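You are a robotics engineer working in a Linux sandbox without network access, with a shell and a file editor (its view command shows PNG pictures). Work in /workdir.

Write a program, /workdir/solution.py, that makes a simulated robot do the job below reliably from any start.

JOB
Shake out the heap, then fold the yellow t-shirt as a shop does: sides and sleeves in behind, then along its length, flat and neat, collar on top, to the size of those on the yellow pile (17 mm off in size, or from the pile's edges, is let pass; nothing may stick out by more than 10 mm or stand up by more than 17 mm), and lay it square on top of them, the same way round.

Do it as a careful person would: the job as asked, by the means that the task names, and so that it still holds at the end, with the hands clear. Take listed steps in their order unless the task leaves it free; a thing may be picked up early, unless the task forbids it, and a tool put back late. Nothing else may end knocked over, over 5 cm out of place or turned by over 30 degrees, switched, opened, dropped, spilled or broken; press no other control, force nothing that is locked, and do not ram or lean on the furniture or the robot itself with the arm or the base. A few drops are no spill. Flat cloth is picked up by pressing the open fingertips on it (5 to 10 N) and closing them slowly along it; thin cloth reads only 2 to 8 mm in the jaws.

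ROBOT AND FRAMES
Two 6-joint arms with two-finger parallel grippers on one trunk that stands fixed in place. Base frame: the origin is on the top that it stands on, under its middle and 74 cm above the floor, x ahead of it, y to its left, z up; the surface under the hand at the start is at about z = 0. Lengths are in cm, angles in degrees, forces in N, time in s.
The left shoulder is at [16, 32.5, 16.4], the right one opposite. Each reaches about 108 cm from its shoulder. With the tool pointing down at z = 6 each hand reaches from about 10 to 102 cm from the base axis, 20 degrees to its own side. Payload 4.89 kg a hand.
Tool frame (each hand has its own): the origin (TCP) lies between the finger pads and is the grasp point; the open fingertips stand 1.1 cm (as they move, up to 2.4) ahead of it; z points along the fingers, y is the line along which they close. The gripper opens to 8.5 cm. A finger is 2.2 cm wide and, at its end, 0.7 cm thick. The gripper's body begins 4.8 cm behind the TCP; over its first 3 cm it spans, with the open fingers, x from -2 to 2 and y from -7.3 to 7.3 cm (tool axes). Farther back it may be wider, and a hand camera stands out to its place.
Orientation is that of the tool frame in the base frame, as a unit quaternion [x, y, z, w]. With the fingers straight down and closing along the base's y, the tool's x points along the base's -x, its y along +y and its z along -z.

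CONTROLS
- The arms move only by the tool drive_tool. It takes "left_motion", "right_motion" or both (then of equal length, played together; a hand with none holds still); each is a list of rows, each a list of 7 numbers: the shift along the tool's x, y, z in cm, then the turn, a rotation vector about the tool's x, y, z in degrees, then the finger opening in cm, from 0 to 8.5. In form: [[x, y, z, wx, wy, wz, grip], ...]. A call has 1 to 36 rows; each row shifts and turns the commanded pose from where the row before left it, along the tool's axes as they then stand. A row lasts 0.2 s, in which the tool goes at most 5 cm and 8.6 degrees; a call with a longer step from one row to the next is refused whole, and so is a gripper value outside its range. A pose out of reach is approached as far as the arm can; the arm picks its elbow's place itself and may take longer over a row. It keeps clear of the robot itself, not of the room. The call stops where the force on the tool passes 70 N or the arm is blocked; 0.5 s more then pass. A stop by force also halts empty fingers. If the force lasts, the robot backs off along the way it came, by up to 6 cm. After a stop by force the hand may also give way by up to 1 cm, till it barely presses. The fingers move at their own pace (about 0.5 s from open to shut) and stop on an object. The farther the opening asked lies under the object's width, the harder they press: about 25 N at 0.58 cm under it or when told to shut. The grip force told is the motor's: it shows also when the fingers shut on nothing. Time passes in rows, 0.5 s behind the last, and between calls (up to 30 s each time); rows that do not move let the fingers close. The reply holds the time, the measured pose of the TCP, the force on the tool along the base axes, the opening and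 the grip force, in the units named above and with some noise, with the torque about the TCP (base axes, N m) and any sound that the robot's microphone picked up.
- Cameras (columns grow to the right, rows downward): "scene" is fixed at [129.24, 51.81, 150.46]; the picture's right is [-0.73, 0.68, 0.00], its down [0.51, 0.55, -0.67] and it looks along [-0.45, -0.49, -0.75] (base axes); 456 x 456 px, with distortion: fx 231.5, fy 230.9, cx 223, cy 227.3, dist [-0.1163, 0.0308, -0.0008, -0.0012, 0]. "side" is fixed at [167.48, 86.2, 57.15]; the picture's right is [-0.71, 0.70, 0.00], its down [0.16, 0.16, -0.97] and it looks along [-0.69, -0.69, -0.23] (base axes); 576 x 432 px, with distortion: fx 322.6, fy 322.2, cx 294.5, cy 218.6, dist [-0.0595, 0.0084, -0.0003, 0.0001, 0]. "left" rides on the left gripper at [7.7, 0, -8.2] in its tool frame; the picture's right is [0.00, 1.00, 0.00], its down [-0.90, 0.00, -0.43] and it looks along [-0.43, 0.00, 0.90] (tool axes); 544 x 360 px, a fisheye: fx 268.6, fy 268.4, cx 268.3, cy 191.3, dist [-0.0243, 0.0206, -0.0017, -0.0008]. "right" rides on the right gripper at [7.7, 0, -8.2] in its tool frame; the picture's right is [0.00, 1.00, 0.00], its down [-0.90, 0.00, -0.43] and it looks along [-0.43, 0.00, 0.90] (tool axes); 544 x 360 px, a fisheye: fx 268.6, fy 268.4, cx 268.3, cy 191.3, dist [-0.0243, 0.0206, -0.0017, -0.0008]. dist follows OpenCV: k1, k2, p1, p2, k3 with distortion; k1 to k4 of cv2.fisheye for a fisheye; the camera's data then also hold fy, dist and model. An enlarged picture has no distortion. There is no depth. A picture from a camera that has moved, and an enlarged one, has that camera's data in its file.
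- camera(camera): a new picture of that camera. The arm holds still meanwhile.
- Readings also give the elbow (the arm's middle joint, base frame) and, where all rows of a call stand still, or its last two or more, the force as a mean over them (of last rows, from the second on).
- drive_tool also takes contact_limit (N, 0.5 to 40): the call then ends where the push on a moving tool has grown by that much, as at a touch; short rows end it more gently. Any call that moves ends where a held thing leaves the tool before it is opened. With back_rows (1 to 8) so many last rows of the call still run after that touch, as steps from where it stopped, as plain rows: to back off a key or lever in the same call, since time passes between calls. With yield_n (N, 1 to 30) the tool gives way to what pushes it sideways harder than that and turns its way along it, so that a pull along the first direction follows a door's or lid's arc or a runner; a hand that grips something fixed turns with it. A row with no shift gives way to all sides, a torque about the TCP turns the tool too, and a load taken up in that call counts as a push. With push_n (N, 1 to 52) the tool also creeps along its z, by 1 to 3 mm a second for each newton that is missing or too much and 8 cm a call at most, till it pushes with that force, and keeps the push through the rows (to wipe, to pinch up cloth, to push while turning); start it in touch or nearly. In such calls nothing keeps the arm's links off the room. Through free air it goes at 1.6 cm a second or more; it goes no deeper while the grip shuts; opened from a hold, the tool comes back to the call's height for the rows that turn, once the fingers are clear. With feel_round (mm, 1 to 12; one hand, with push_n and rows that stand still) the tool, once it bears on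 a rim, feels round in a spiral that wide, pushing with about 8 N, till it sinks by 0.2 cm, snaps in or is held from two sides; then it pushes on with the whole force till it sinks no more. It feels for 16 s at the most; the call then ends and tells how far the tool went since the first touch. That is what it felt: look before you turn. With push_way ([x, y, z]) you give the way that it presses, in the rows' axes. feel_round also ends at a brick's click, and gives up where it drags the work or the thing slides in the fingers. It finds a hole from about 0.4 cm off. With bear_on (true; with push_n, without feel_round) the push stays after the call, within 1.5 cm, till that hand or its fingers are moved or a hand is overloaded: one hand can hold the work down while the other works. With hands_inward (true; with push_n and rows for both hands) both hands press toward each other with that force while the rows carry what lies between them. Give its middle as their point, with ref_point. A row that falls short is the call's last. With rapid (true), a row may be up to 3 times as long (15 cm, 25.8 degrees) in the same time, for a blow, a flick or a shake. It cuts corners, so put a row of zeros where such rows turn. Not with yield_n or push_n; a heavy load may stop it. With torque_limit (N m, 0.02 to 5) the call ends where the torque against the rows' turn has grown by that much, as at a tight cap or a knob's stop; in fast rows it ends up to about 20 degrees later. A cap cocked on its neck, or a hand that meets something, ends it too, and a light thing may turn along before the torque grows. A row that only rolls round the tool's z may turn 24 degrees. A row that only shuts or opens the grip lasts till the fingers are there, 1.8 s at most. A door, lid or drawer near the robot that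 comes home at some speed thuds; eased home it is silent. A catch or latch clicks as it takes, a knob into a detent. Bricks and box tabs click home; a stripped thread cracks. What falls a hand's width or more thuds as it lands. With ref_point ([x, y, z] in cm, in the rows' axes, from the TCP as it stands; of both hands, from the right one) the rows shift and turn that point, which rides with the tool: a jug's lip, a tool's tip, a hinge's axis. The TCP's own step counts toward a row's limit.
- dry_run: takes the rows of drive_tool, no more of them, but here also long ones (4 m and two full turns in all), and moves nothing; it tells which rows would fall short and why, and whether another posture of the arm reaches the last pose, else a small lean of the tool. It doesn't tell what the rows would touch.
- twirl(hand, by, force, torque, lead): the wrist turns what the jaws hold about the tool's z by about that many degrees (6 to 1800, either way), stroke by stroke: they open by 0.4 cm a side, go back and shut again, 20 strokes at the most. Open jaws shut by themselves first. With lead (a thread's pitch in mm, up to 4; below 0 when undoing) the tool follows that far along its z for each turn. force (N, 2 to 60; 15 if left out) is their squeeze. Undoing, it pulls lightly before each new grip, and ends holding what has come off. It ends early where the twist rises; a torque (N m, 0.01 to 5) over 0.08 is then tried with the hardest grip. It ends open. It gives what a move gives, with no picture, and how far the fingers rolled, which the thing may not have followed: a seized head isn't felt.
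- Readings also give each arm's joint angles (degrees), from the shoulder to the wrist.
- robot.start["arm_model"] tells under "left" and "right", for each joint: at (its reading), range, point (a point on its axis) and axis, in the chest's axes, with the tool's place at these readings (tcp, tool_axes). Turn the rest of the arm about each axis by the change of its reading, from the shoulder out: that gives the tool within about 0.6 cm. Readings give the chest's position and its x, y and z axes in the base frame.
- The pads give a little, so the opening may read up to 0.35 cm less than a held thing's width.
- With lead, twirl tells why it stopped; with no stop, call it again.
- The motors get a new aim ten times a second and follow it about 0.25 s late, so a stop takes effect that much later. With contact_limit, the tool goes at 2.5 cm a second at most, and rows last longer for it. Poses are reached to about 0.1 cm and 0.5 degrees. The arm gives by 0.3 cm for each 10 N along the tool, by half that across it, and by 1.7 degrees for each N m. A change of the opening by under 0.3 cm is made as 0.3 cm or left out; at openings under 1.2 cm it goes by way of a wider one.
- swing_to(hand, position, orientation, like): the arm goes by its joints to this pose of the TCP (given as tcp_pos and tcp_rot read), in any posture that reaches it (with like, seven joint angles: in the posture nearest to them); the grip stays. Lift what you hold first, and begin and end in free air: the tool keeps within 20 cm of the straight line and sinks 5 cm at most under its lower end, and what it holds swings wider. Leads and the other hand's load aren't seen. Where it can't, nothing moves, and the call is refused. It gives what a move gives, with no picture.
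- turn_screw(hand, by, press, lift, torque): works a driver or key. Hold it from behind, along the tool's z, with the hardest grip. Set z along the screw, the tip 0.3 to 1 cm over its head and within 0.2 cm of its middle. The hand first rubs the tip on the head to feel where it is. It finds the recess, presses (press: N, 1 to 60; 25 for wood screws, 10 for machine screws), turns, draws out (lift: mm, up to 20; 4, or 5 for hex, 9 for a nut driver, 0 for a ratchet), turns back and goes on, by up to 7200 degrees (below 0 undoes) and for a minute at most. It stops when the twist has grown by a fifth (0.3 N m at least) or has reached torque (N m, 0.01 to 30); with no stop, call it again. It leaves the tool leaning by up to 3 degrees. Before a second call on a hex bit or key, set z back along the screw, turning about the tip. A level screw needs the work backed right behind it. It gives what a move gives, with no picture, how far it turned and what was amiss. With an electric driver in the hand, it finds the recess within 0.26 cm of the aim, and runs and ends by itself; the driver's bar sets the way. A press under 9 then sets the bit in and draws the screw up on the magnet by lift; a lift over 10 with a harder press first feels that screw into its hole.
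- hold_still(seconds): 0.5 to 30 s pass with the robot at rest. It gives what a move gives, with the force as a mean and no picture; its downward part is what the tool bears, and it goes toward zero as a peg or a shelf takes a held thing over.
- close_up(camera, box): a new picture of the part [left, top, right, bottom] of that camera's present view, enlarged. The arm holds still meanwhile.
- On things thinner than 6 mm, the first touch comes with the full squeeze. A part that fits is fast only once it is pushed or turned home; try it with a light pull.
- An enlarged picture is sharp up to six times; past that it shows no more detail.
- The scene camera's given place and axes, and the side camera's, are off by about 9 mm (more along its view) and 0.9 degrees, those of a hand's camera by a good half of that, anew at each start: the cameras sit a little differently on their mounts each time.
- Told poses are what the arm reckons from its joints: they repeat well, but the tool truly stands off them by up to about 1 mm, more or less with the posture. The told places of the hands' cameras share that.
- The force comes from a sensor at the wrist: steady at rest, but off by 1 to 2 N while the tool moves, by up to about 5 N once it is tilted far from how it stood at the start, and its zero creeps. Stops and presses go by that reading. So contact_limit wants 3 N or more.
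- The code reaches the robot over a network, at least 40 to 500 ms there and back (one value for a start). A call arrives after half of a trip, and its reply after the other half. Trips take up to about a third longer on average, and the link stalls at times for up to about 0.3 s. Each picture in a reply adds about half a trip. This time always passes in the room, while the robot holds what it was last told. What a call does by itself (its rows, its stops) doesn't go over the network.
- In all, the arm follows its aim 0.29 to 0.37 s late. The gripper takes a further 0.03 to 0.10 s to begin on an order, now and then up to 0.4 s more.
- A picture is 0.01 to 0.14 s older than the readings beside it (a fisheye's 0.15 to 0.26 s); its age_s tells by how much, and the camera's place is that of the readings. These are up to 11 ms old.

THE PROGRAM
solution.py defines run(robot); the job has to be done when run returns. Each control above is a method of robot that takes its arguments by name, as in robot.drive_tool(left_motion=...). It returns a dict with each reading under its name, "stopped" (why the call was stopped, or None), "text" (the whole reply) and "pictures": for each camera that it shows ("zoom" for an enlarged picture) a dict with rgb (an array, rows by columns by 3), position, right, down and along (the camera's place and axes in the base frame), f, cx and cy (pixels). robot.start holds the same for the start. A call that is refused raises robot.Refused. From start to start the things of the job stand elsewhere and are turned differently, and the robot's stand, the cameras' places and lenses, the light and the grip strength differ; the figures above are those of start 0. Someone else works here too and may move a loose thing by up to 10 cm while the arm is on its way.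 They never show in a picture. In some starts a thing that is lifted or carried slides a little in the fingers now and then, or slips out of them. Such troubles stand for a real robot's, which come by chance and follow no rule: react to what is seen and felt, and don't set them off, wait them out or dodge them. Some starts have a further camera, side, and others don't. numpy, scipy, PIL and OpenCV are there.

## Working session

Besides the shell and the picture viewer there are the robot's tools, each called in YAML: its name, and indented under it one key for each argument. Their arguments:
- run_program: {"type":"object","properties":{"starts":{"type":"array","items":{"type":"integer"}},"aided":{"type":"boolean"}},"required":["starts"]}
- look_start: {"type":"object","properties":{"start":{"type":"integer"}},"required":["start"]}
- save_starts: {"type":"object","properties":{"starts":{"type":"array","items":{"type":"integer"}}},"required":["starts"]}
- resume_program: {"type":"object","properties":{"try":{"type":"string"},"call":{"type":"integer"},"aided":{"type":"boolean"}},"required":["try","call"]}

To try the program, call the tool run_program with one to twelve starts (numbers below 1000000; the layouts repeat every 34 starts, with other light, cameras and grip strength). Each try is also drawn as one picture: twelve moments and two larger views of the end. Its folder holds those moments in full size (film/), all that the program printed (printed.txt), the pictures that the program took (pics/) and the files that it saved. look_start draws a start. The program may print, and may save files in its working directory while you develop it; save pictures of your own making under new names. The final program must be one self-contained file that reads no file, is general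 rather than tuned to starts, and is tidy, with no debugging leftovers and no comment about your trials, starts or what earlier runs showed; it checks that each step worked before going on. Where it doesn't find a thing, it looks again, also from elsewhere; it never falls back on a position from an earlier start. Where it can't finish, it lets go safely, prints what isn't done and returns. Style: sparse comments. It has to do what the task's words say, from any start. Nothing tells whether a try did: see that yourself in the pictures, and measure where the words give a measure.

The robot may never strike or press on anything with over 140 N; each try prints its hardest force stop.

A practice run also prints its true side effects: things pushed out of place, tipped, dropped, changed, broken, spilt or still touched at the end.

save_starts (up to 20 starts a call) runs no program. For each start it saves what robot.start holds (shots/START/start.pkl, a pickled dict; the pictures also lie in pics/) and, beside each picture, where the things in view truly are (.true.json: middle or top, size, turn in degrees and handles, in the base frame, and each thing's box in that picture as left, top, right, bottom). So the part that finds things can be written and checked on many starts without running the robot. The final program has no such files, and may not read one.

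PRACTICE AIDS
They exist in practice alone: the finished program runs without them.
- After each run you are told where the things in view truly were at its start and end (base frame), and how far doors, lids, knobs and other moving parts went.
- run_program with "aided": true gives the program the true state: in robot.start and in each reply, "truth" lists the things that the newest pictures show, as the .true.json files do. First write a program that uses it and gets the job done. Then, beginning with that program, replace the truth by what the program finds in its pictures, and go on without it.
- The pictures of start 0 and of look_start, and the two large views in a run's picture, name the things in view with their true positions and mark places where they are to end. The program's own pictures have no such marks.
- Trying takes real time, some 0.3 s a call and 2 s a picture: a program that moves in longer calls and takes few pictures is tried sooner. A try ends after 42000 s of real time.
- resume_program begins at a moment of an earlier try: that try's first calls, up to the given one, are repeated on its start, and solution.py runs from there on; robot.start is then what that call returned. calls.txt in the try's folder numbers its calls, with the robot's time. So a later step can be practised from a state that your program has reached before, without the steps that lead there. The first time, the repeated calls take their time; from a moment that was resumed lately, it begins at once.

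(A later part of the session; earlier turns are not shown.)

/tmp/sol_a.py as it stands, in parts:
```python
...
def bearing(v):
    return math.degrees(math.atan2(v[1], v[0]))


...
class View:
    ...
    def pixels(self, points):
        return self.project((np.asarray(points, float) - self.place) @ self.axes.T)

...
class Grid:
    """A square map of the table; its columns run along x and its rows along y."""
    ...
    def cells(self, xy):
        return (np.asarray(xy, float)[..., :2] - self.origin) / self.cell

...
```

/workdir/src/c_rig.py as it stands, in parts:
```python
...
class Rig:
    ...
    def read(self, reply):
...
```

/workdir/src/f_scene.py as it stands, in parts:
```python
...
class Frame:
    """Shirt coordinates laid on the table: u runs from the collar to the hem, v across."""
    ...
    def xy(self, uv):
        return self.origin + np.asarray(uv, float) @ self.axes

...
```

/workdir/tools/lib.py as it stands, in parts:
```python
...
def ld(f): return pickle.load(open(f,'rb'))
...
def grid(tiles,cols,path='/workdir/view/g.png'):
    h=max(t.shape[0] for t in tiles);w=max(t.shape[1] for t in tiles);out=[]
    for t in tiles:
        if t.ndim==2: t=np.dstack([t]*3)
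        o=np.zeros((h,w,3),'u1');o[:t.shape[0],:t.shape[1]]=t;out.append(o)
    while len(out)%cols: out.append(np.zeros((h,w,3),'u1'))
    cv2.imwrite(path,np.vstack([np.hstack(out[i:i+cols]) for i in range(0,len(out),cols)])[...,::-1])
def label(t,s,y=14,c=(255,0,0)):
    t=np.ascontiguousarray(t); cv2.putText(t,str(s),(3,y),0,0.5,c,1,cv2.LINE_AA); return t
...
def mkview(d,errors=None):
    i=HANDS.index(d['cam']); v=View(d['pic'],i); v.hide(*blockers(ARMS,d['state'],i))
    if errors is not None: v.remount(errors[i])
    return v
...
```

View /workdir/view/a14_fin1.png

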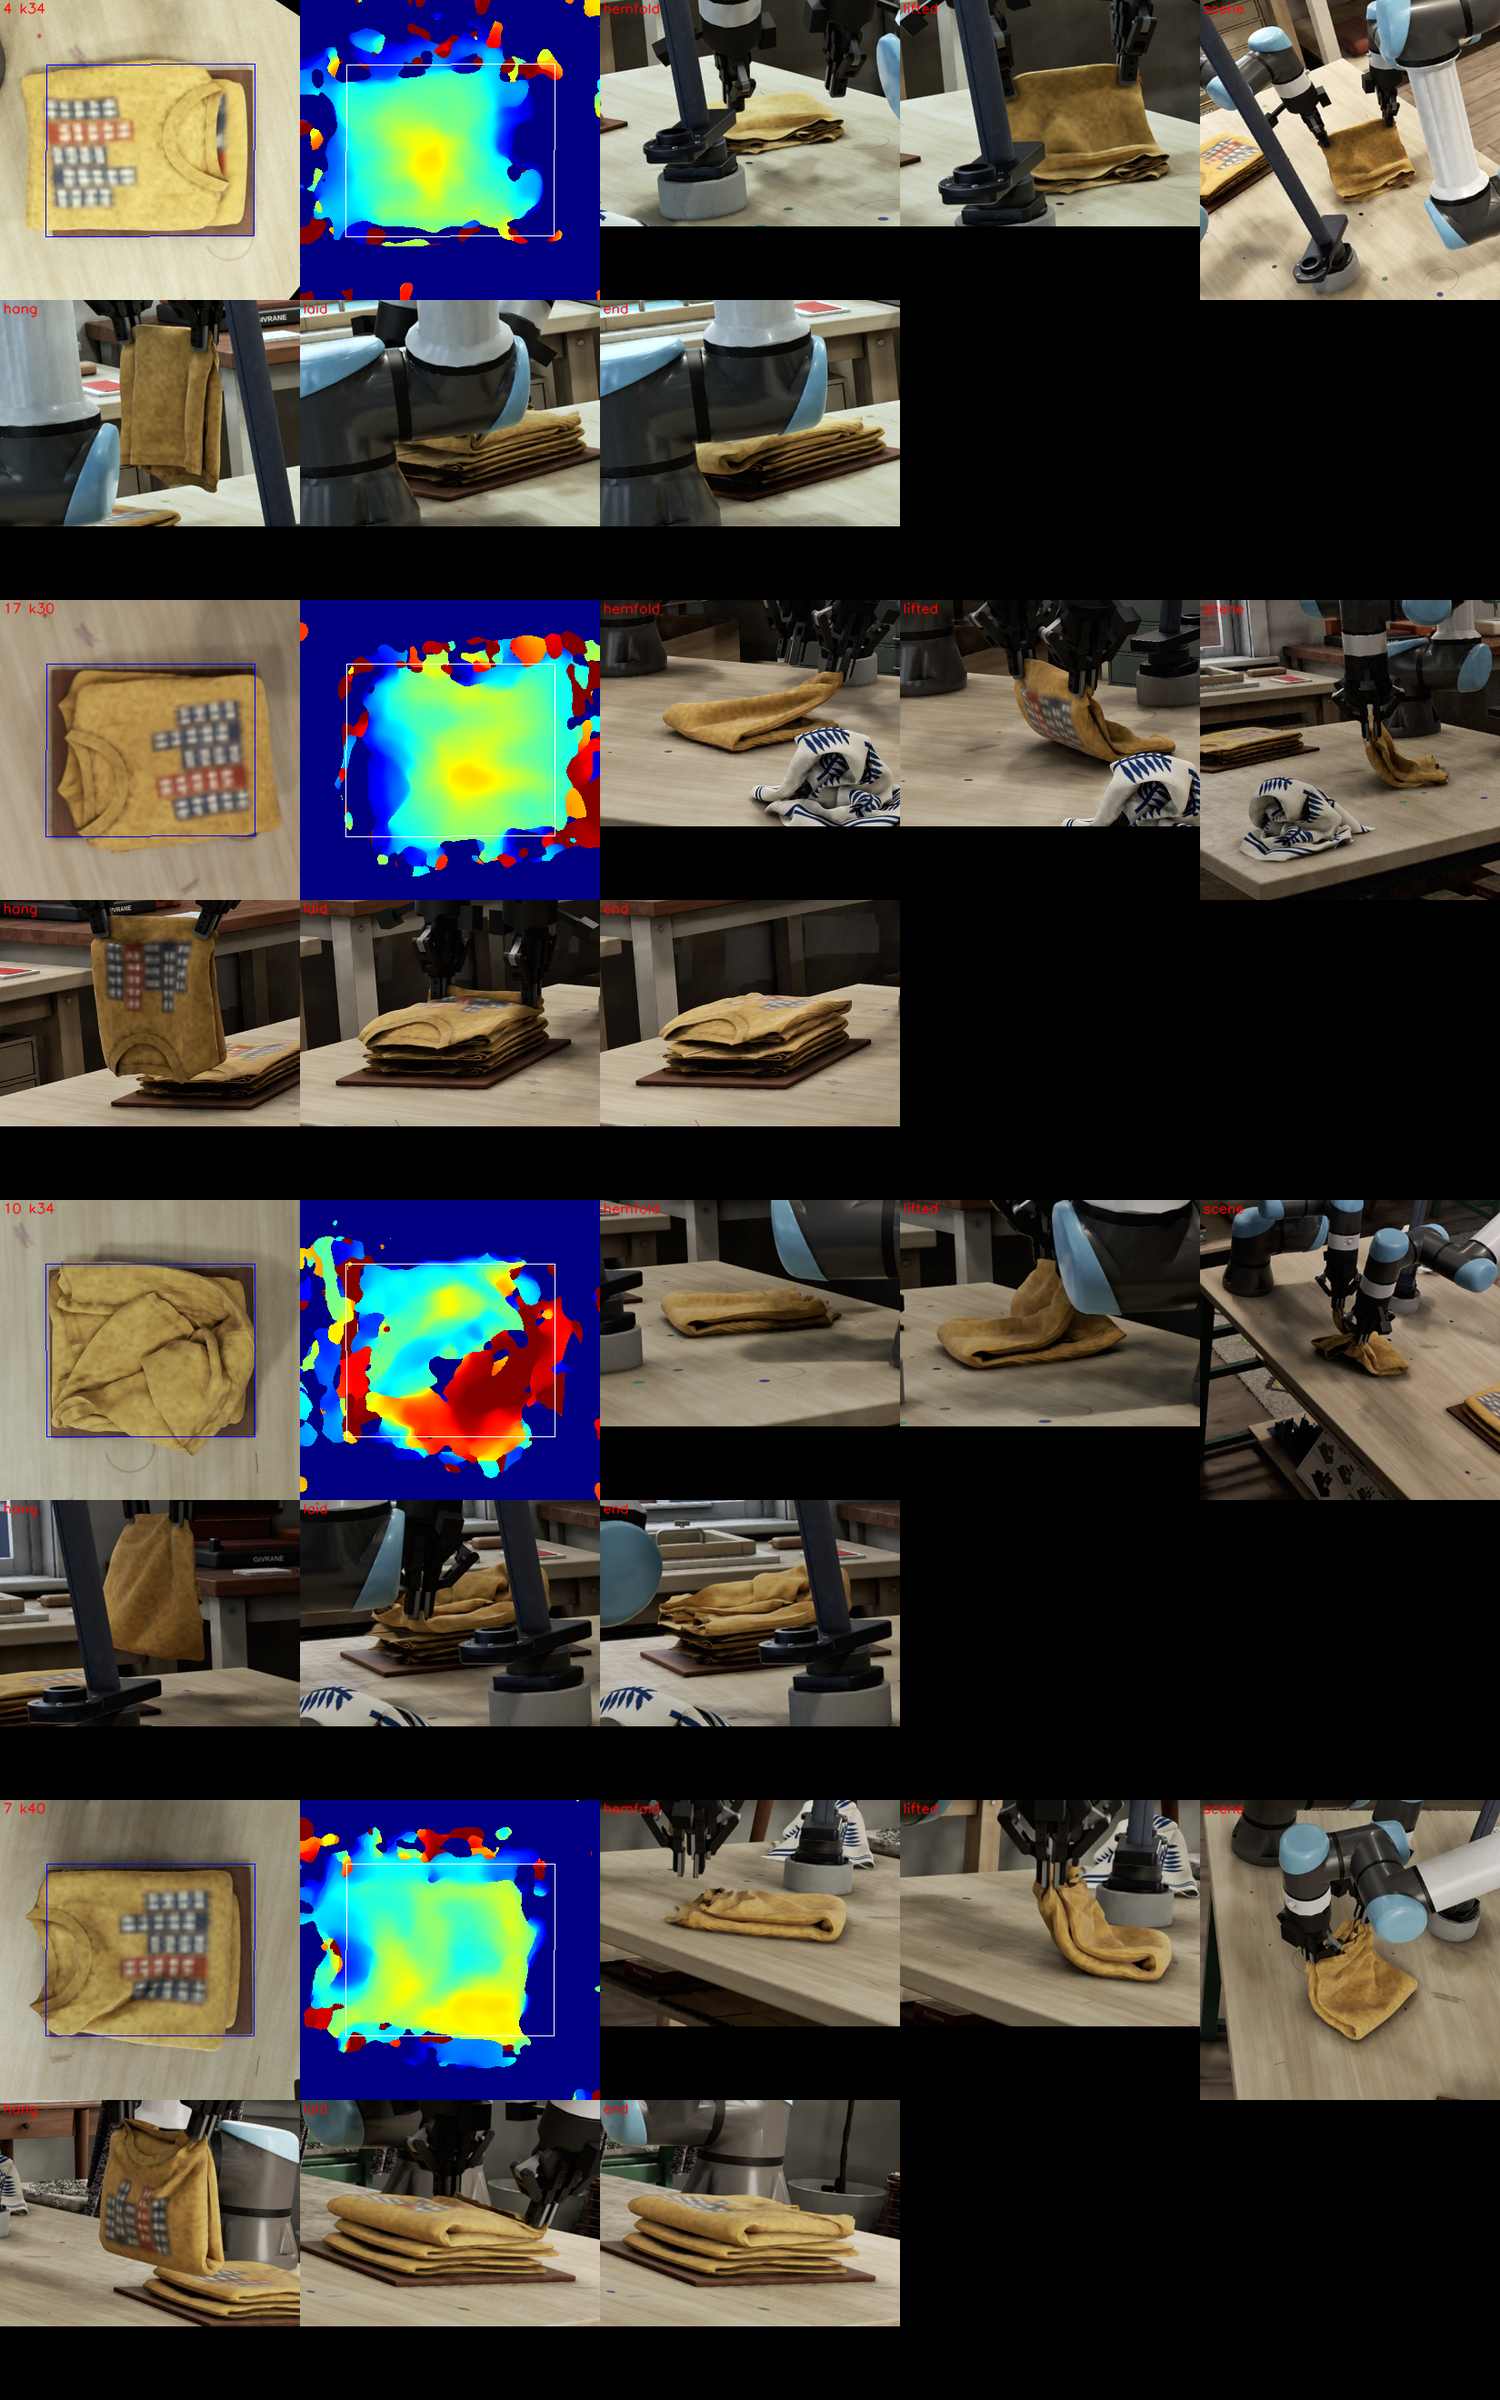

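View /workdir/view/a14_fin2.png

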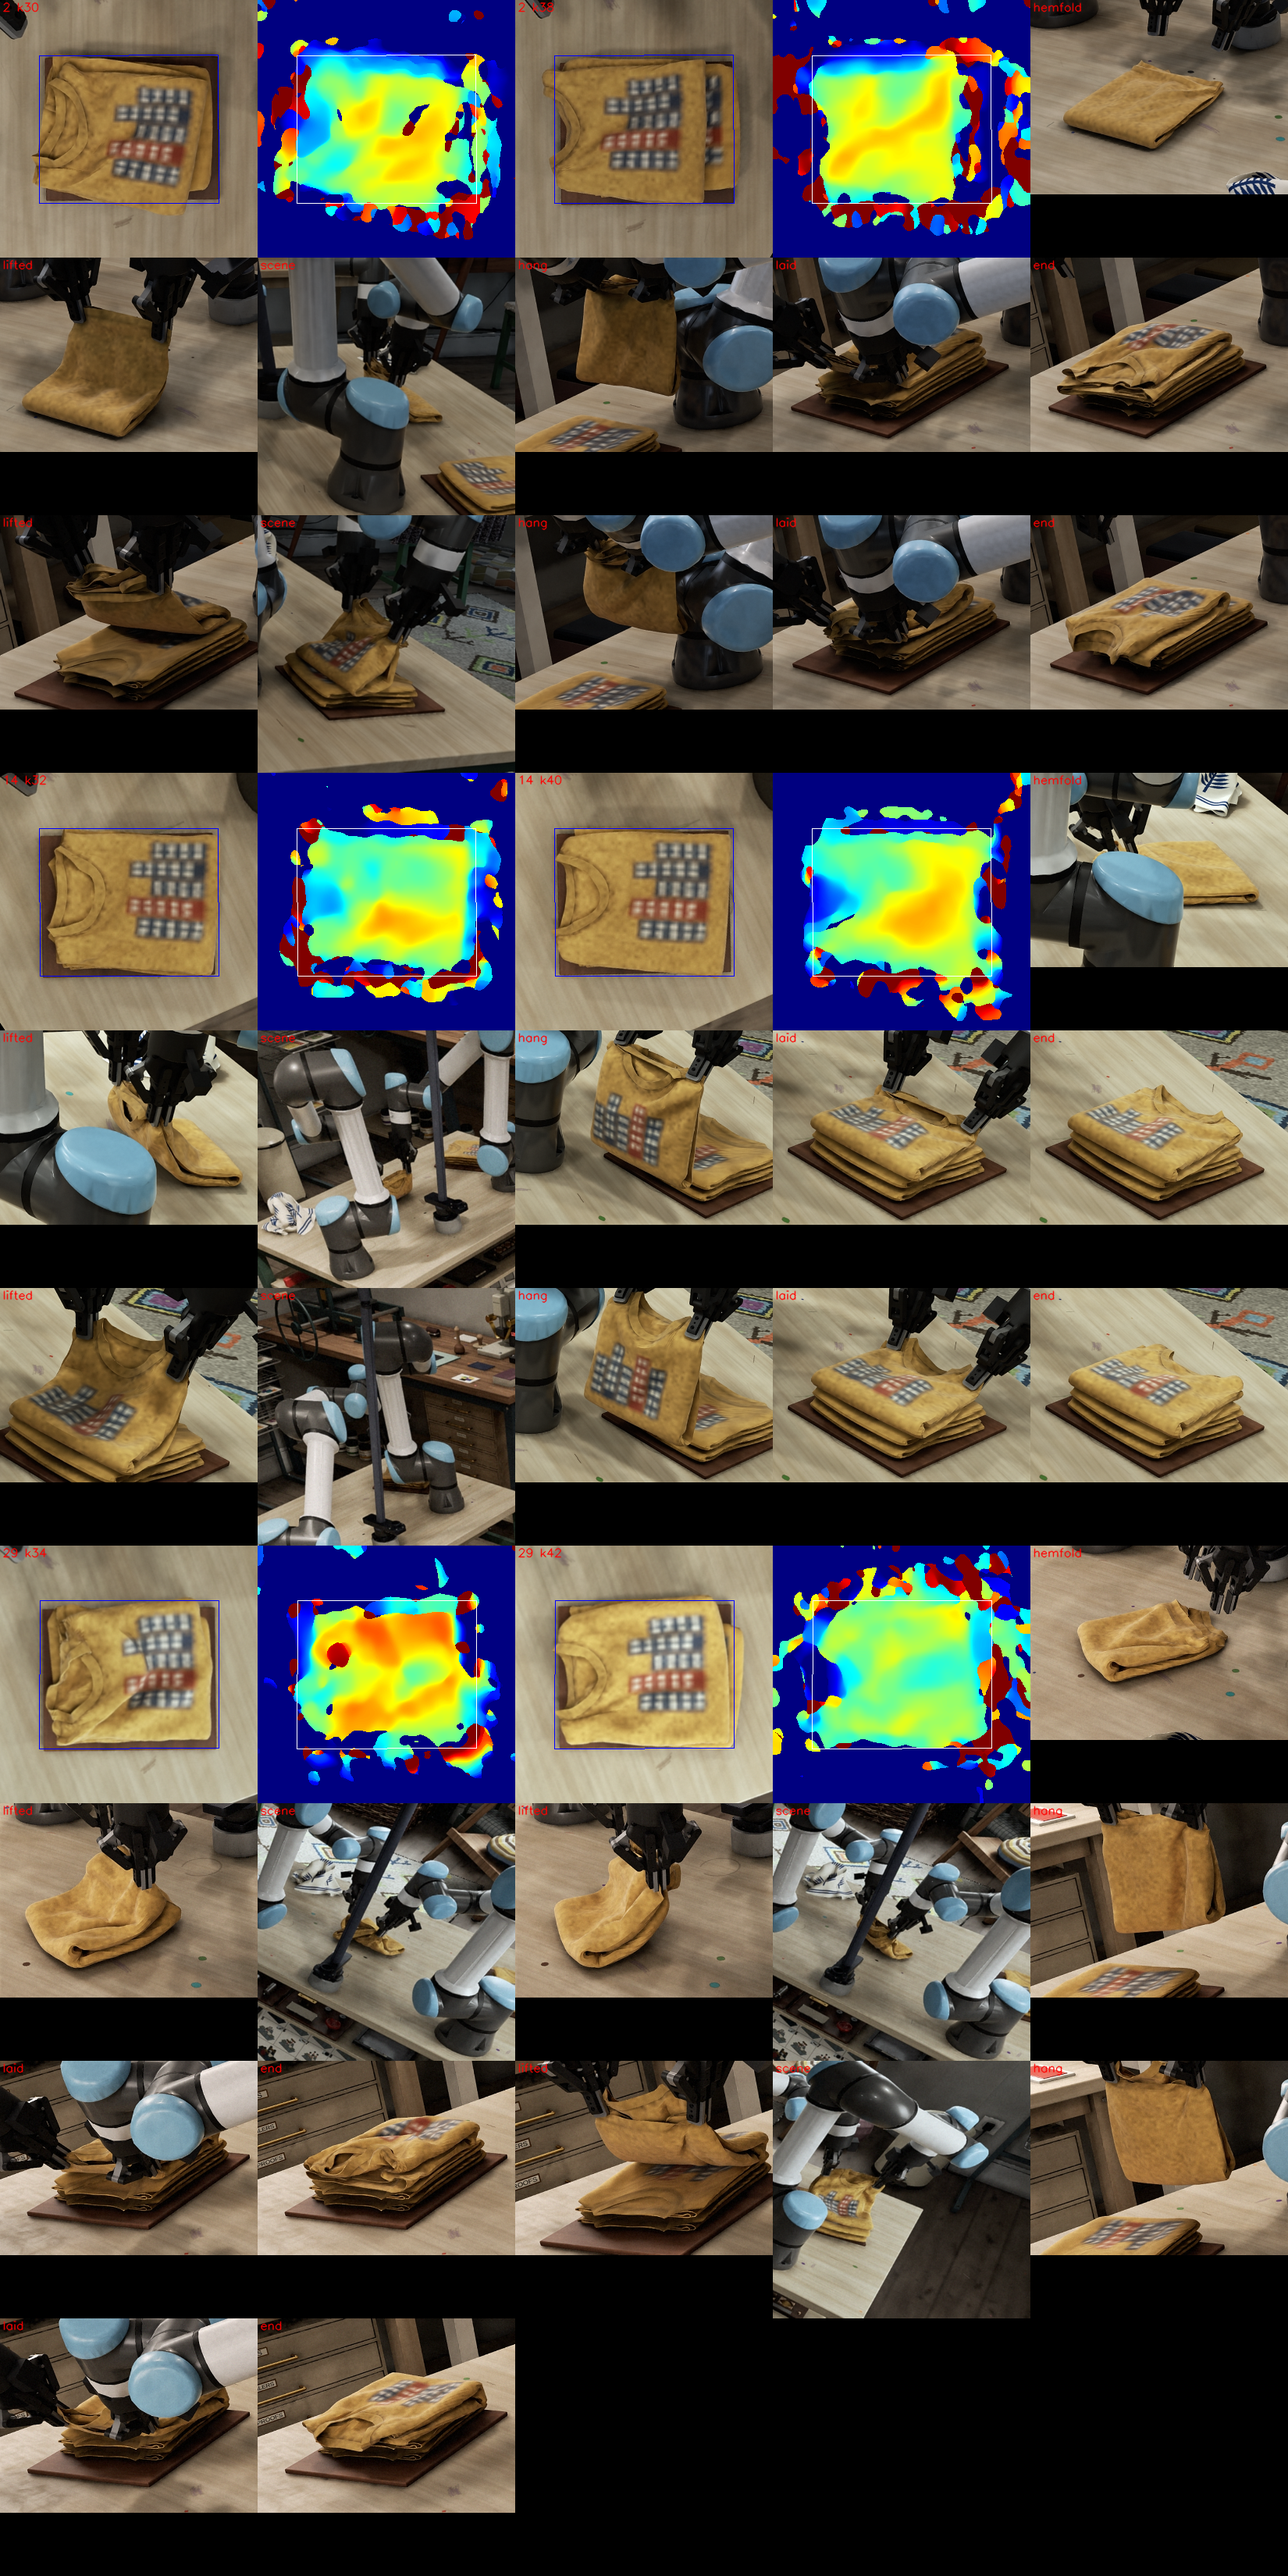

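```bash
cd /workdir; for s in 0 1 3 4 10 13 7 2 14 29 17 8; do d=runs/014_start$s; echo $s $(stat -c %y $d/k001* | cut -c12-19) $(stat -c %y $d/log.txt | cut -c12-19) $(stat -c %y $d/film.png | cut -c12-19); done; echo; awk '/^plan tips 23.8/{p=1} /^shape \[ 12/{p=0} p' runs/014_start0/log.txt | cut -c1-330; echo; awk '/^plan hem 20.7/{p=1} /^shape \[31/{p=0} p' runs/014_start13/log.txt | cut -c1-300; tail -32 runs/014_start17/calls.txt | cut -c1-100
```

```text
0 13:33:06 14:48:45 00:00:00
1 13:33:08 14:29:01 00:00:00
3 13:32:28 14:30:08 00:00:00
4 13:33:07 14:58:51 00:00:00
10 13:33:07 14:39:50 00:00:00
13 13:32:26 14:29:19 00:00:00
7 13:33:08 14:52:05 00:00:00
2 13:33:07 15:01:26 00:00:00
14 13:32:29 15:00:25 00:00:00
29 13:32:25 14:59:58 00:00:00
17 13:32:20 14:36:56 00:00:00
8 13:32:25 14:31:43 00:00:00

plan tips 23.8 (180, 90) lay [38. 12.] 60 1 pinch [[[8.7, 7.7, 2.4, 255.4, 2.5, 9.7, 0.0], [14.8, 28.3, 2.4, 345.4, 33.9, -8.8, 0.0]]]
press [3.3 2.7] t=93.6 real=603 l:[8.71, 7.72, 2.74] F[-0.6, 0.3, 3.9] w3.05 r:[15.03, 28.29, 3.03] F[-0.1, 1.8, 4.7] w3.0 stopped in row 2 (right hand): the force on the tool changed by as much as was asked; the commanded pose now lies on the row's line, as far along as the tool got
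press [5.8 4. ] t=94.8 real=650 l:[8.73, 7.71, 2.7] F[-0.9, 0.6, 6.4] w3.08 r:[15.01, 28.25, 3.01] F[0.3, 2.4, 6.0] w2.97 
pinched t=96.6 real=722 l:[8.73, 7.63, 2.76] F[0.5, -0.3, 7.0] w0.31 r:[15.03, 28.27, 3.03] F[0.9, 0.3, 7.2] w0.11 
moved t=102.6 real=941 l:[5.27, -23.54, 47.0] F[-2.3, 0.5, -0.9] w0.31 r:[22.84, -32.33, 46.93] F[-0.2, -0.1, -1.5] w0.0 
gap 18.5
moved t=104.2 real=990 l:[6.12, -23.63, 47.08] F[-0.9, 0.2, 0.1] w0.31 r:[22.49, -32.36, 46.87] F[-0.8, -0.3, -0.5] w0.0 
moved t=105.4 real=1019 l:[6.12, -23.63, 47.08] F[-0.8, 0.3, 0.2] w0.31 r:[22.48, -32.36, 46.87] F[-0.8, -0.4, -0.6] w0.0 
released t=348.6 real=3078 l:[31.2, 19.26, 7.89] F[-2.5, -0.2, -2.9] w1.37 r:[49.38, 9.32, 6.5] F[-0.3, -0.7, -0.3] w1.4 
    13 shirt [[13.4, -33.5, 0.2], [17.5, -14.1, 0.2], [17.9, -9.6, 2.9], [8.5, -22.4, 0.1]] [14.1, -9.3, 0.1] 0.27 7.1 real=3122
    14 shirt [[13.4, -33.5, 0.2], [17.5, -14.1, 0.2], [17.9, -9.6, 2.9], [8.5, -22.4, 0.1]] [14.1, -9.3, 0.1] 0.27 7.1 real=3135

plan hem 20.7 (0, 0) lay [60. 18.] 30 1 pinch [[[54.1, 31.2, 2.4, -59.3, 2.6, -4.3, 0.0], [68.1, 7.5, 2.4, 120.7, 5.1, -8.6, 0.0]]]
press [8.5 5.8] t=175.5 real=2047 l:[54.18, 31.22, 2.63] F[-1.1, 1.1, 8.9] w2.77 r:[68.1, 7.58, 2.7] F[-0.9, 0.0, 5.9] w2.77 
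pinched t=177.3 real=2090 l:[54.22, 31.14, 2.66] F[-1.8, -3.0, 11.5] w0.39 r:[68.14, 7.62, 2.75] F[-1.5, -1.3, 6.5] w0.56 
moved t=181.9 real=2199 l:[12.79, 5.55, 47.07] F[0.3, -0.4, 0.2] w0.36 r:[25.93, -16.72, 47.4] F[-0.6, -0.8, -0.2] w0.48 
stretched t=184.5 real=2280 l:[10.65, 9.53, 47.2] F[0.6, -0.7, 0.0] w0.36 r:[28.14, -20.63, 47.44] F[-0.8, -0.9, -0.4] w0.0 stopped in row 2 (right hand): the held thing left the tool; the commanded pose is now the measured one
gap 33.1
moved t=185.7 real=2310 l:[10.93, 9.26, 47.36] F[0.4, 0.0, -0.3] w0.36 r:[27.87, -20.17, 47.44] F[0.0, -0.9, -0.8] w0.0 
moved t=191.8 real=2505 l:[51.7, 32.31, 3.34] F[0.3, -0.5, 1.1] w0.39 r:[68.54, 3.22, 3.35] F[-0.3, -0.5, 0.2] w0.0 
released t=194.6 real=2561 l:[55.61, 34.86, 8.19] F[0.1, -0.1, 0.6] w1.43 r:[72.48, 5.53, 8.25] F[0.1, -0.3, -0.7] w1.4 
    17 shirt [[52.6, 33.8, 0.9], [37.5, 9.6, 0.2], [24.4, 12.7, 0.1], [24.8, 20.9, 0.5]] [17.9, 4.7, 1.3] 0.39 4.8 real=2577
    18 shirt [[52.6, 33.8, 0.9], [37.5, 9.6, 0.2], [24.4, 12.7, 0.1], [24.8, 20.9, 0.5]] [17.9, 4.7, 1.3] 0.39 4.8 real=2592
89 249.5 s hold_still
90 249.6 s close_up
91 252.0 s drive_tool
92 253.1 s hold_still
93 253.2 s close_up
94 256.4 s drive_tool
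95 257.6 s hold_still
96 257.7 s close_up
97 259.7 s drive_tool
98 260.8 s hold_still
99 260.9 s close_up
100 265.4 s drive_tool
101 268.6 s drive_tool
102 269.6 s drive_tool
103 270.5 s drive_tool
104 272.7 s drive_tool
105 274.5 s drive_tool
106 274.6 s close_up
107 274.7 s close_up
108 280.8 s drive_tool
109 280.9 s close_up
110 284.5 s drive_tool
111 284.6 s close_up
112 288.1 s drive_tool
113 292.9 s drive_tool
114 294.1 s hold_still
115 294.2 s close_up
116 296.5 s drive_tool
117 297.6 s hold_still
118 297.7 s close_up
119 297.9 s close_up
120 304.2 s drive_tool
```

```bash
cd /workdir; cat src/i_eyes.py; cat exp/cam2.py | cut -c1-200 | head -20
```

```text
# ---------------------------------------------------------------- looking

SURVEY = [pose((48, 26), 50, 0, 8.5, (8, 0)), pose((42, 26), 48, -75, 8.5, (3, -10)),
          pose((22, 18), 48, 0, 8.5, (45, 0)), pose((45, 25), 45, 70, 8.5, (3, 8))]
MIRROR = np.array([1, -1, 1, -1, 1, -1, 1])


class Eyes:
    """The two hand cameras."""

    def __init__(self, rig):
        self.rig, self.errors, self.table = rig, np.zeros((2, 6)), None
        self.lenses = [View(rig.robot.start["pictures"][hand]) for hand in HANDS]
        rot = rotations(rig.state[0])
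        self.mount_place, self.mount_axes = (self.lenses[0].place - rig.state[0, :3]) @ rot, self.lenses[0].axes @ rot

    def shoot(self, i, around=None):
        if around is None:
            reply = self.rig.robot.camera(camera=HANDS[i])
        else:
            spots = self._pixels(i, self.rig.state[i], around)
            limit = self.lenses[i].clear.shape[::-1]
            box = np.clip([spots.min(0), spots.max(0)], 0, limit).round().astype(int)
            reply = self.rig.robot.close_up(camera=HANDS[i], box=box.ravel().tolist())
        view = View(reply["pictures"][HANDS[i] if around is None else "zoom"], i)
        view.hide(*blockers(self.rig.arms, self.rig.state, i))
        view.remount(self.errors[i])
        keep(TAG[0], dict(pic=reply["pictures"][HANDS[i] if around is None else "zoom"], state=self.rig.state.copy(), truth=reply.get("truth"), cam=HANDS[i], errors=self.errors))  # dev
        tell(reply)  # dev
        return view

    def survey(self, rise=0.0):
        views = []
        for state in SURVEY:
            state = changed(state, (0, -rise, rise))
            self.rig.travel(state, state * MIRROR)
            self.rig.settle()
            views += [self.shoot(0), self.shoot(1)]
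        self.errors = calibrate(views)
        return views

    def _camera(self, states):
        rots = rotations(states)
        return states[..., :3] + rots @ self.mount_place, self.mount_axes @ rots.swapaxes(-1, -2)

    def _pixels(self, i, states, points):
        places, axes = self._camera(states)
        return self.lenses[i].project((points - places[..., None, :]) @ axes.swapaxes(-1, -2))

    def _vantage(self, points, distance, earlier, apart):
        """The hand, and the states of both, for a good view of the points from above and not as the earlier ones."""
        rig, count, middle, best = self.rig, 400, points.mean(0), (np.inf,)
        for i in (0, 1):
            states = np.zeros((count, 2, 7))
            yaws = rig.random.uniform(-np.pi, np.pi, count)
            states[:, i, 3], states[..., 6] = np.degrees(yaws), 8.5
            states[:, i, 4:6] = 14 * np.c_[np.cos(yaws), np.sin(yaws)] + rig.random.normal(0, 14, (count, 2))
            places, axes = self._camera(states[:, i])
            sights = unit(axes[:, 2] - 0.21 * axes[:, 1])
            farther = rig.random.uniform(0.85, 1.15, (count, 1))
            states[:, i, :3] = middle - distance * farther * sights - places
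            costs = (1 + sights[:, 2]) * 30 + 10 * (farther[:, 0] - 1) ** 2
            costs += np.linalg.norm(states[:, i, :3] - rig.state[i, :3], axis=1) / 50
            costs += np.abs([rig.unwound(i, state)[3] - rig.state[i, 3] for state in states[:, i]]) / 90
            for view in earlier:
                costs += np.maximum(0, apart - np.degrees(np.arccos(sights @ unit(middle - view.place)))) ** 2 / 10
            spots = self._pixels(i, states[:, i], points)
            outside = ((spots < 5) | (spots > np.array(self.lenses[i].clear.shape[::-1]) - 5)).any(-1)
            eyes = self._camera(states[:, i])[0][:, None] + 0 * points
            lines = np.stack([eyes + unit(points - eyes), points + 0 * eyes], -2)
            for k, parked in enumerate(self._parking(1 - i)):
                states[:, 1 - i] = parked
                links, radii = blockers(rig.arms, states, i)
                hidden = outside | (segment_gaps(lines, links) < radii).any(-1)
                total = costs + 40 * hidden.mean(1) + 3 * strain(rig.room(states)) + 0.7 * (k > 0)
                total += np.maximum(0, -15 - MAP.sample(self.table, states[..., :2])).sum(1)
                best = min(best, (total.min(), i, states[total.argmin()].copy()), key=lambda entry: entry[0])
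        return best[1:]

    def _parking(self, i):
        state, arm = self.rig.state[i], self.rig.arms[i]
        ways = [way * np.sign(arm.base[1]) for way in (-50, 0, 50, 110)]
        return [changed(state, z=max(state[2], 20), grip=8.5)] + [pose(arm.base[:2] + 36 * heading(way), 30, way, 8.5) for way in ways]

    def look(self, centre, z, radius, distance, apart=18.0, enlarged=True):
        """Two views of that disc, from directions that many degrees apart."""
        points = np.array([at(centre + radius * share * heading(way), z) for share in (0.5, 1) for way in range(0, 360, 30)])
        points = points[enlarged | (MAP.sample(self.table, points[:, :2]) > -2)]
        views = []
        for _ in range(6):
            i, states = self._vantage(points, distance, views, apart)
            try:
                self.rig.travel(*states)
            except Trouble as trouble:
                print("Looking from elsewhere:", trouble)
                continue
            self.rig.settle()
            views.append(self.shoot(i, points if enlarged else None))
            if len(views) == 2:
                return views
        raise Trouble("the cameras cannot be brought over the work")


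class Shape:
    """The outline of one yellow thing on a level plane, and the middle of its print's red part (None if unseen)."""

    def __init__(self, views, centre, z, table, shunned):
        self.grid = grid = Grid(centre, 45, 0.2)
        xy = grid.points()[..., :2]
        allowed = (MAP.sample(table, xy) > 0) & (MAP.sample(shunned, xy) < 0.5)
        seen, yellow, patches, red = zip(*(self._layers(*view.flat(grid, z), allowed) for view in views))
        pieces = grid.pieces(grid.close(votes(yellow, seen) > 0.99, -0.35), 100)
        if not pieces:
            raise Trouble("nothing yellow is seen there")
        self.mask = ndimage.binary_fill_holes(pieces[0])
        self.depth, self.rim, self.inner = grid.depth(self.mask), grid.outline(self.mask), xy[self.mask][::7]
        self.area, self.centre = self.mask.sum() * grid.cell ** 2, self.inner.mean(0)
        within = grid.grow(grid.fill(hull(self.rim)), 0.5)
        reds = grid.pieces((votes(red, seen) > 0.4) & within, 8)
        self.red = xy[reds[0]].mean(0) if reds else None
        self.printed = xy[reds[0] | (votes(patches, seen) > 0.4) & within & grid.grow(reds[0], 8)].mean(0) if reds else None
        self.reds = [(xy[r].mean(0).round(1).tolist(), round(r.sum() * 0.04, 1)) for r in reds]  # dev
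        self.cut = (grid.sample(grid.depth(np.any(seen, axis=0)), self.rim) < 0.7).mean()

    def _layers(self, rgb, seen, allowed):
        grid = self.grid
        yellow, red = colours(rgb, seen & allowed)
        yellow = grid.close(yellow & seen & allowed, 0.3)
        shade = grey(rgb)
        busy = (grid.blur((shade - grid.blur(shade, 0.5)) ** 2, 0.6) > 0.075 ** 2) & seen & allowed
        patches, red = (grid.close(grid.close(busy & layer, 0.4), -thin) for layer, thin in ((~yellow, 0.9), (red, 0.5)))
        return seen, ndimage.binary_fill_holes(yellow), patches, red

    def red_side(self, frame):
        """How far the print's red part lies toward v, from the print's middle and the shirt's; 0 without a print."""
        return 0.0 if self.red is None else frame.uv(2 * self.red - self.printed)[1]

    def inside(self, point, depth):
        """The nearest spot that lies that deep in the cloth."""
        deep = self.grid.points()[self.depth >= depth][:, :2]
        return deep[np.linalg.norm(deep - point, axis=1).argmin()]

    def hem(self, halves=(HALF_WIDTH, HALF_WIDTH), reach=13.0, angles=range(0, 360, 10)):
        """The frame in which the hem and the ends of the two sides fit the outline best, and their mean miss."""
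        marks = np.array([(LENGTH, v) for v in np.linspace(1.5 - halves[1], halves[0] - 1.5, 12)]
                         + [(LENGTH - u, v) for u in np.linspace(2, reach, 8) for v in (halves[0], -halves[1])])

        def misses(guess):
            return self.grid.sample(self.depth, Frame(guess[:2], guess[2]).xy(marks - [LENGTH, 0]))

        def miss(guess):
            printed = self.red is not None and (self.red - guess[:2]) @ heading(guess[2]) > -10
            return np.minimum(np.abs(misses(guess)), 2.5).mean() + printed

        guesses = []
        for angle in angles:
            u, v = Frame((0, 0), angle).uv(self.inner).T
            band = v[u > u.max() - 10]
            guesses.append([*Frame((0, 0), angle).xy((u.max() - 1, (band.min() + band.max() - halves[0] + halves[1]) / 2)), angle])
        fits = [least_squares(misses, guess, loss="cauchy", f_scale=0.5, x_scale=[1, 1, 4], diff_step=1e-3).x for guess in sorted(guesses, key=miss)[:6]]
        best = min(fits, key=miss)
        return Frame(best[:2] - LENGTH * heading(best[2]), best[2]), miss(best)

    def edge(self, frame, side, low, high):
        """How far out the outline runs on that side, at each cm between the two u."""
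        u, v = frame.uv(self.rim).T
        return np.array([np.max(side * v[np.abs(u - spot) < 0.5], initial=0.0) for spot in np.arange(low, high + 0.1)])

    def hem_corner(self, frame, side, across, depth):
        """The spot that far across the hem and that deep in it."""
        end = self.edge(Frame(frame.origin, frame.angle - 90), 1, -side * across, -side * across)[0]
        return self.inside(frame.xy((min(end, LENGTH + 1) - depth, side * across)), depth - 0.1)

    def box(self, angle):
        """The rectangle of a folded shirt whose u runs about along that angle."""
        frame = Frame(self.centre, angle)
        for _ in range(2):
            reach = int(np.ptp(frame.uv(self.rim)[:, 0]) / 2 - 4)
            left, right = (self.edge(frame, side, -reach, reach) for side in (1, -1))
            slope, offset = np.polyfit(np.arange(-reach, reach + 1), (left - right) / 2, 1)
            frame = Frame(frame.xy((0, offset)), frame.angle + math.degrees(math.atan(slope)))
        ahead, behind = (np.percentile(self.edge(Frame(frame.origin, frame.angle - 90), side, -7, 7), 80) for side in (1, -1))
        return Box(frame.xy(((ahead - behind) / 2, 0)), frame.angle, ahead + behind, np.median(left + right))

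    def corners(self):
        """The tips of the outline, each with its sharpness."""
        ring = hull(self.rim)
        near = [(np.linalg.norm(self.inner - point, axis=1) < 3.5).sum() * 7 * self.grid.cell ** 2 for point in ring]
        chosen = []
        for k in np.argsort(near):
            if all(dist(ring[k], point) > 5 for point, _ in chosen):
                chosen.append((ring[k], 1 - near[k] / (0.5 * math.pi * 3.5 ** 2)))
        return chosen


def relief(views, grid, heights):
    """The height of each cell, where the weave looks the same in all views."""
    def weave(view, z):
        image = cv2.cvtColor(view.flat(grid, z)[0], cv2.COLOR_RGB2GRAY)
        image = grid.blur(image, 0.08) - grid.blur(image, 0.5)
        return image / np.sqrt(grid.blur(image ** 2, 0.6) + 2.0)

    costs = np.array([grid.blur(np.var([weave(view, z) for view in views], axis=0), 0.7) for z in heights])
    best = np.clip(costs.argmin(0), 1, len(heights) - 2)
    below, there, above = (np.take_along_axis(costs, best[None] + k, 0)[0] for k in (-1, 0, 1))
    return heights[best] + (heights[1] - heights[0]) * np.clip((below - above) / (2 * (below - 2 * there + above) + 1e-9), -1, 1)


def as_pile(views, centre, table, shunned=False):
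    """The folded shirts that the views show there, with the side of their print's red part; None for anything else."""
    heights = relief(views, Grid(centre, 6, 0.1), np.arange(0.5, 14, 0.25))
    top = float(np.median(heights))
    shape = Shape(views, centre, top - 0.8, table, shunned | (np.linalg.norm(MAP.points()[..., :2] - centre, axis=-1) > 19))
    middle, sides, angle = cv2.minAreaRect(shape.rim.astype(np.float32))
    log("as_pile", top, np.median(np.abs(heights - top)), shape.area / np.prod(sides), sides, shape.reds, shape.cut)  # dev
    if np.median(np.abs(heights - top)) > 0.4 or shape.area < 0.82 * np.prod(sides) or shape.red is None:
        return None
    angle += 90 * (sides[1] > sides[0])
    box = shape.box(angle + 180 * ((shape.red - middle) @ heading(angle) < 0))
    pile = Box(box.centre, box.angle, box.length + 0.7, box.width + 0.7, top + 0.6)
    pile.red_side = shape.red_side(pile)
    log("pile", pile.centre.round(2), np.round([pile.angle, pile.length, pile.width, pile.top, pile.red_side], 2))  # dev
    return pile
CAMDATA={'scene': {'position': [-61.28, -163.11, 75.25], 'right': [0.988, -0.1543, 0.0], 'down': [-0.0493, -0.3159, -0.9475], 'along': [0.1462, 0.9362, -0.3197], 'f': 208.9, 'cx': 223.0, 'cy': 227.3, 
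CAMS.update({k:dict(p,rgb=np.zeros(p['shape'],'u1')) for k,p in CAMDATA.items()})
MODEL={'arm_model': {'left': {'at': [26.11, 18.06, 0.0, 75.32, 93.4, 90.01, 26.14], 'range': [[-170.0, 170.0], [-95.0, 112.0], [0.0, 0.0], [2.0, 164.0], [-66.0, 273.0], [-170.0, 170.0], [-175.0, 175.0
```

```bash
cd /workdir; export OMP_NUM_THREADS=1; cat > /tmp/tk.py <<'E'
exec(open('/workdir/tools/lib.py').read())
T=[]
for run,s,k in [('014',1,15),('014',13,15),('014',8,15),('014',14,15),('014',4,15),('014',4,17),('014',29,15),('014',7,15),('014',2,15),('014',10,15),('014',17,15),('014',14,17)]:
    f=glob.glob(f'runs/{run}_start{s}/k{k:03d}*')[0]; d=ld(f); v=mkview(d,d['errors'])
    t=[x for x in d['truth'] if x['name']=='yellow t-shirt'][0]; c=np.array(t['own_corners'])[:,:2]; hem=c[:2].mean(0); n=np.array(t['neck'][:2])
    fr=Frame(n,bearing(hem-n))
    class GG(Grid):
        def points(self,z=0.0):
            uv=Grid.points(self)[...,:2]; return np.dstack([fr.xy(uv),z+0*uv[...,0]])
    g=GG((20,0),27,54/400); im=cv2.remap(v.rgb,v.pixels(g.points(.5)).astype('f4'),None,1)
    for p in c: cv2.circle(im,tuple(int(x) for x in Grid((20,0),27,54/400).cells(fr.uv(p)).round()),3,(0,0,255),-1)
    T.append(label(im,f'{s} k{k}'))
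grid(T,4)
E
python /tmp/tk.py
```

```text
(no output)
```

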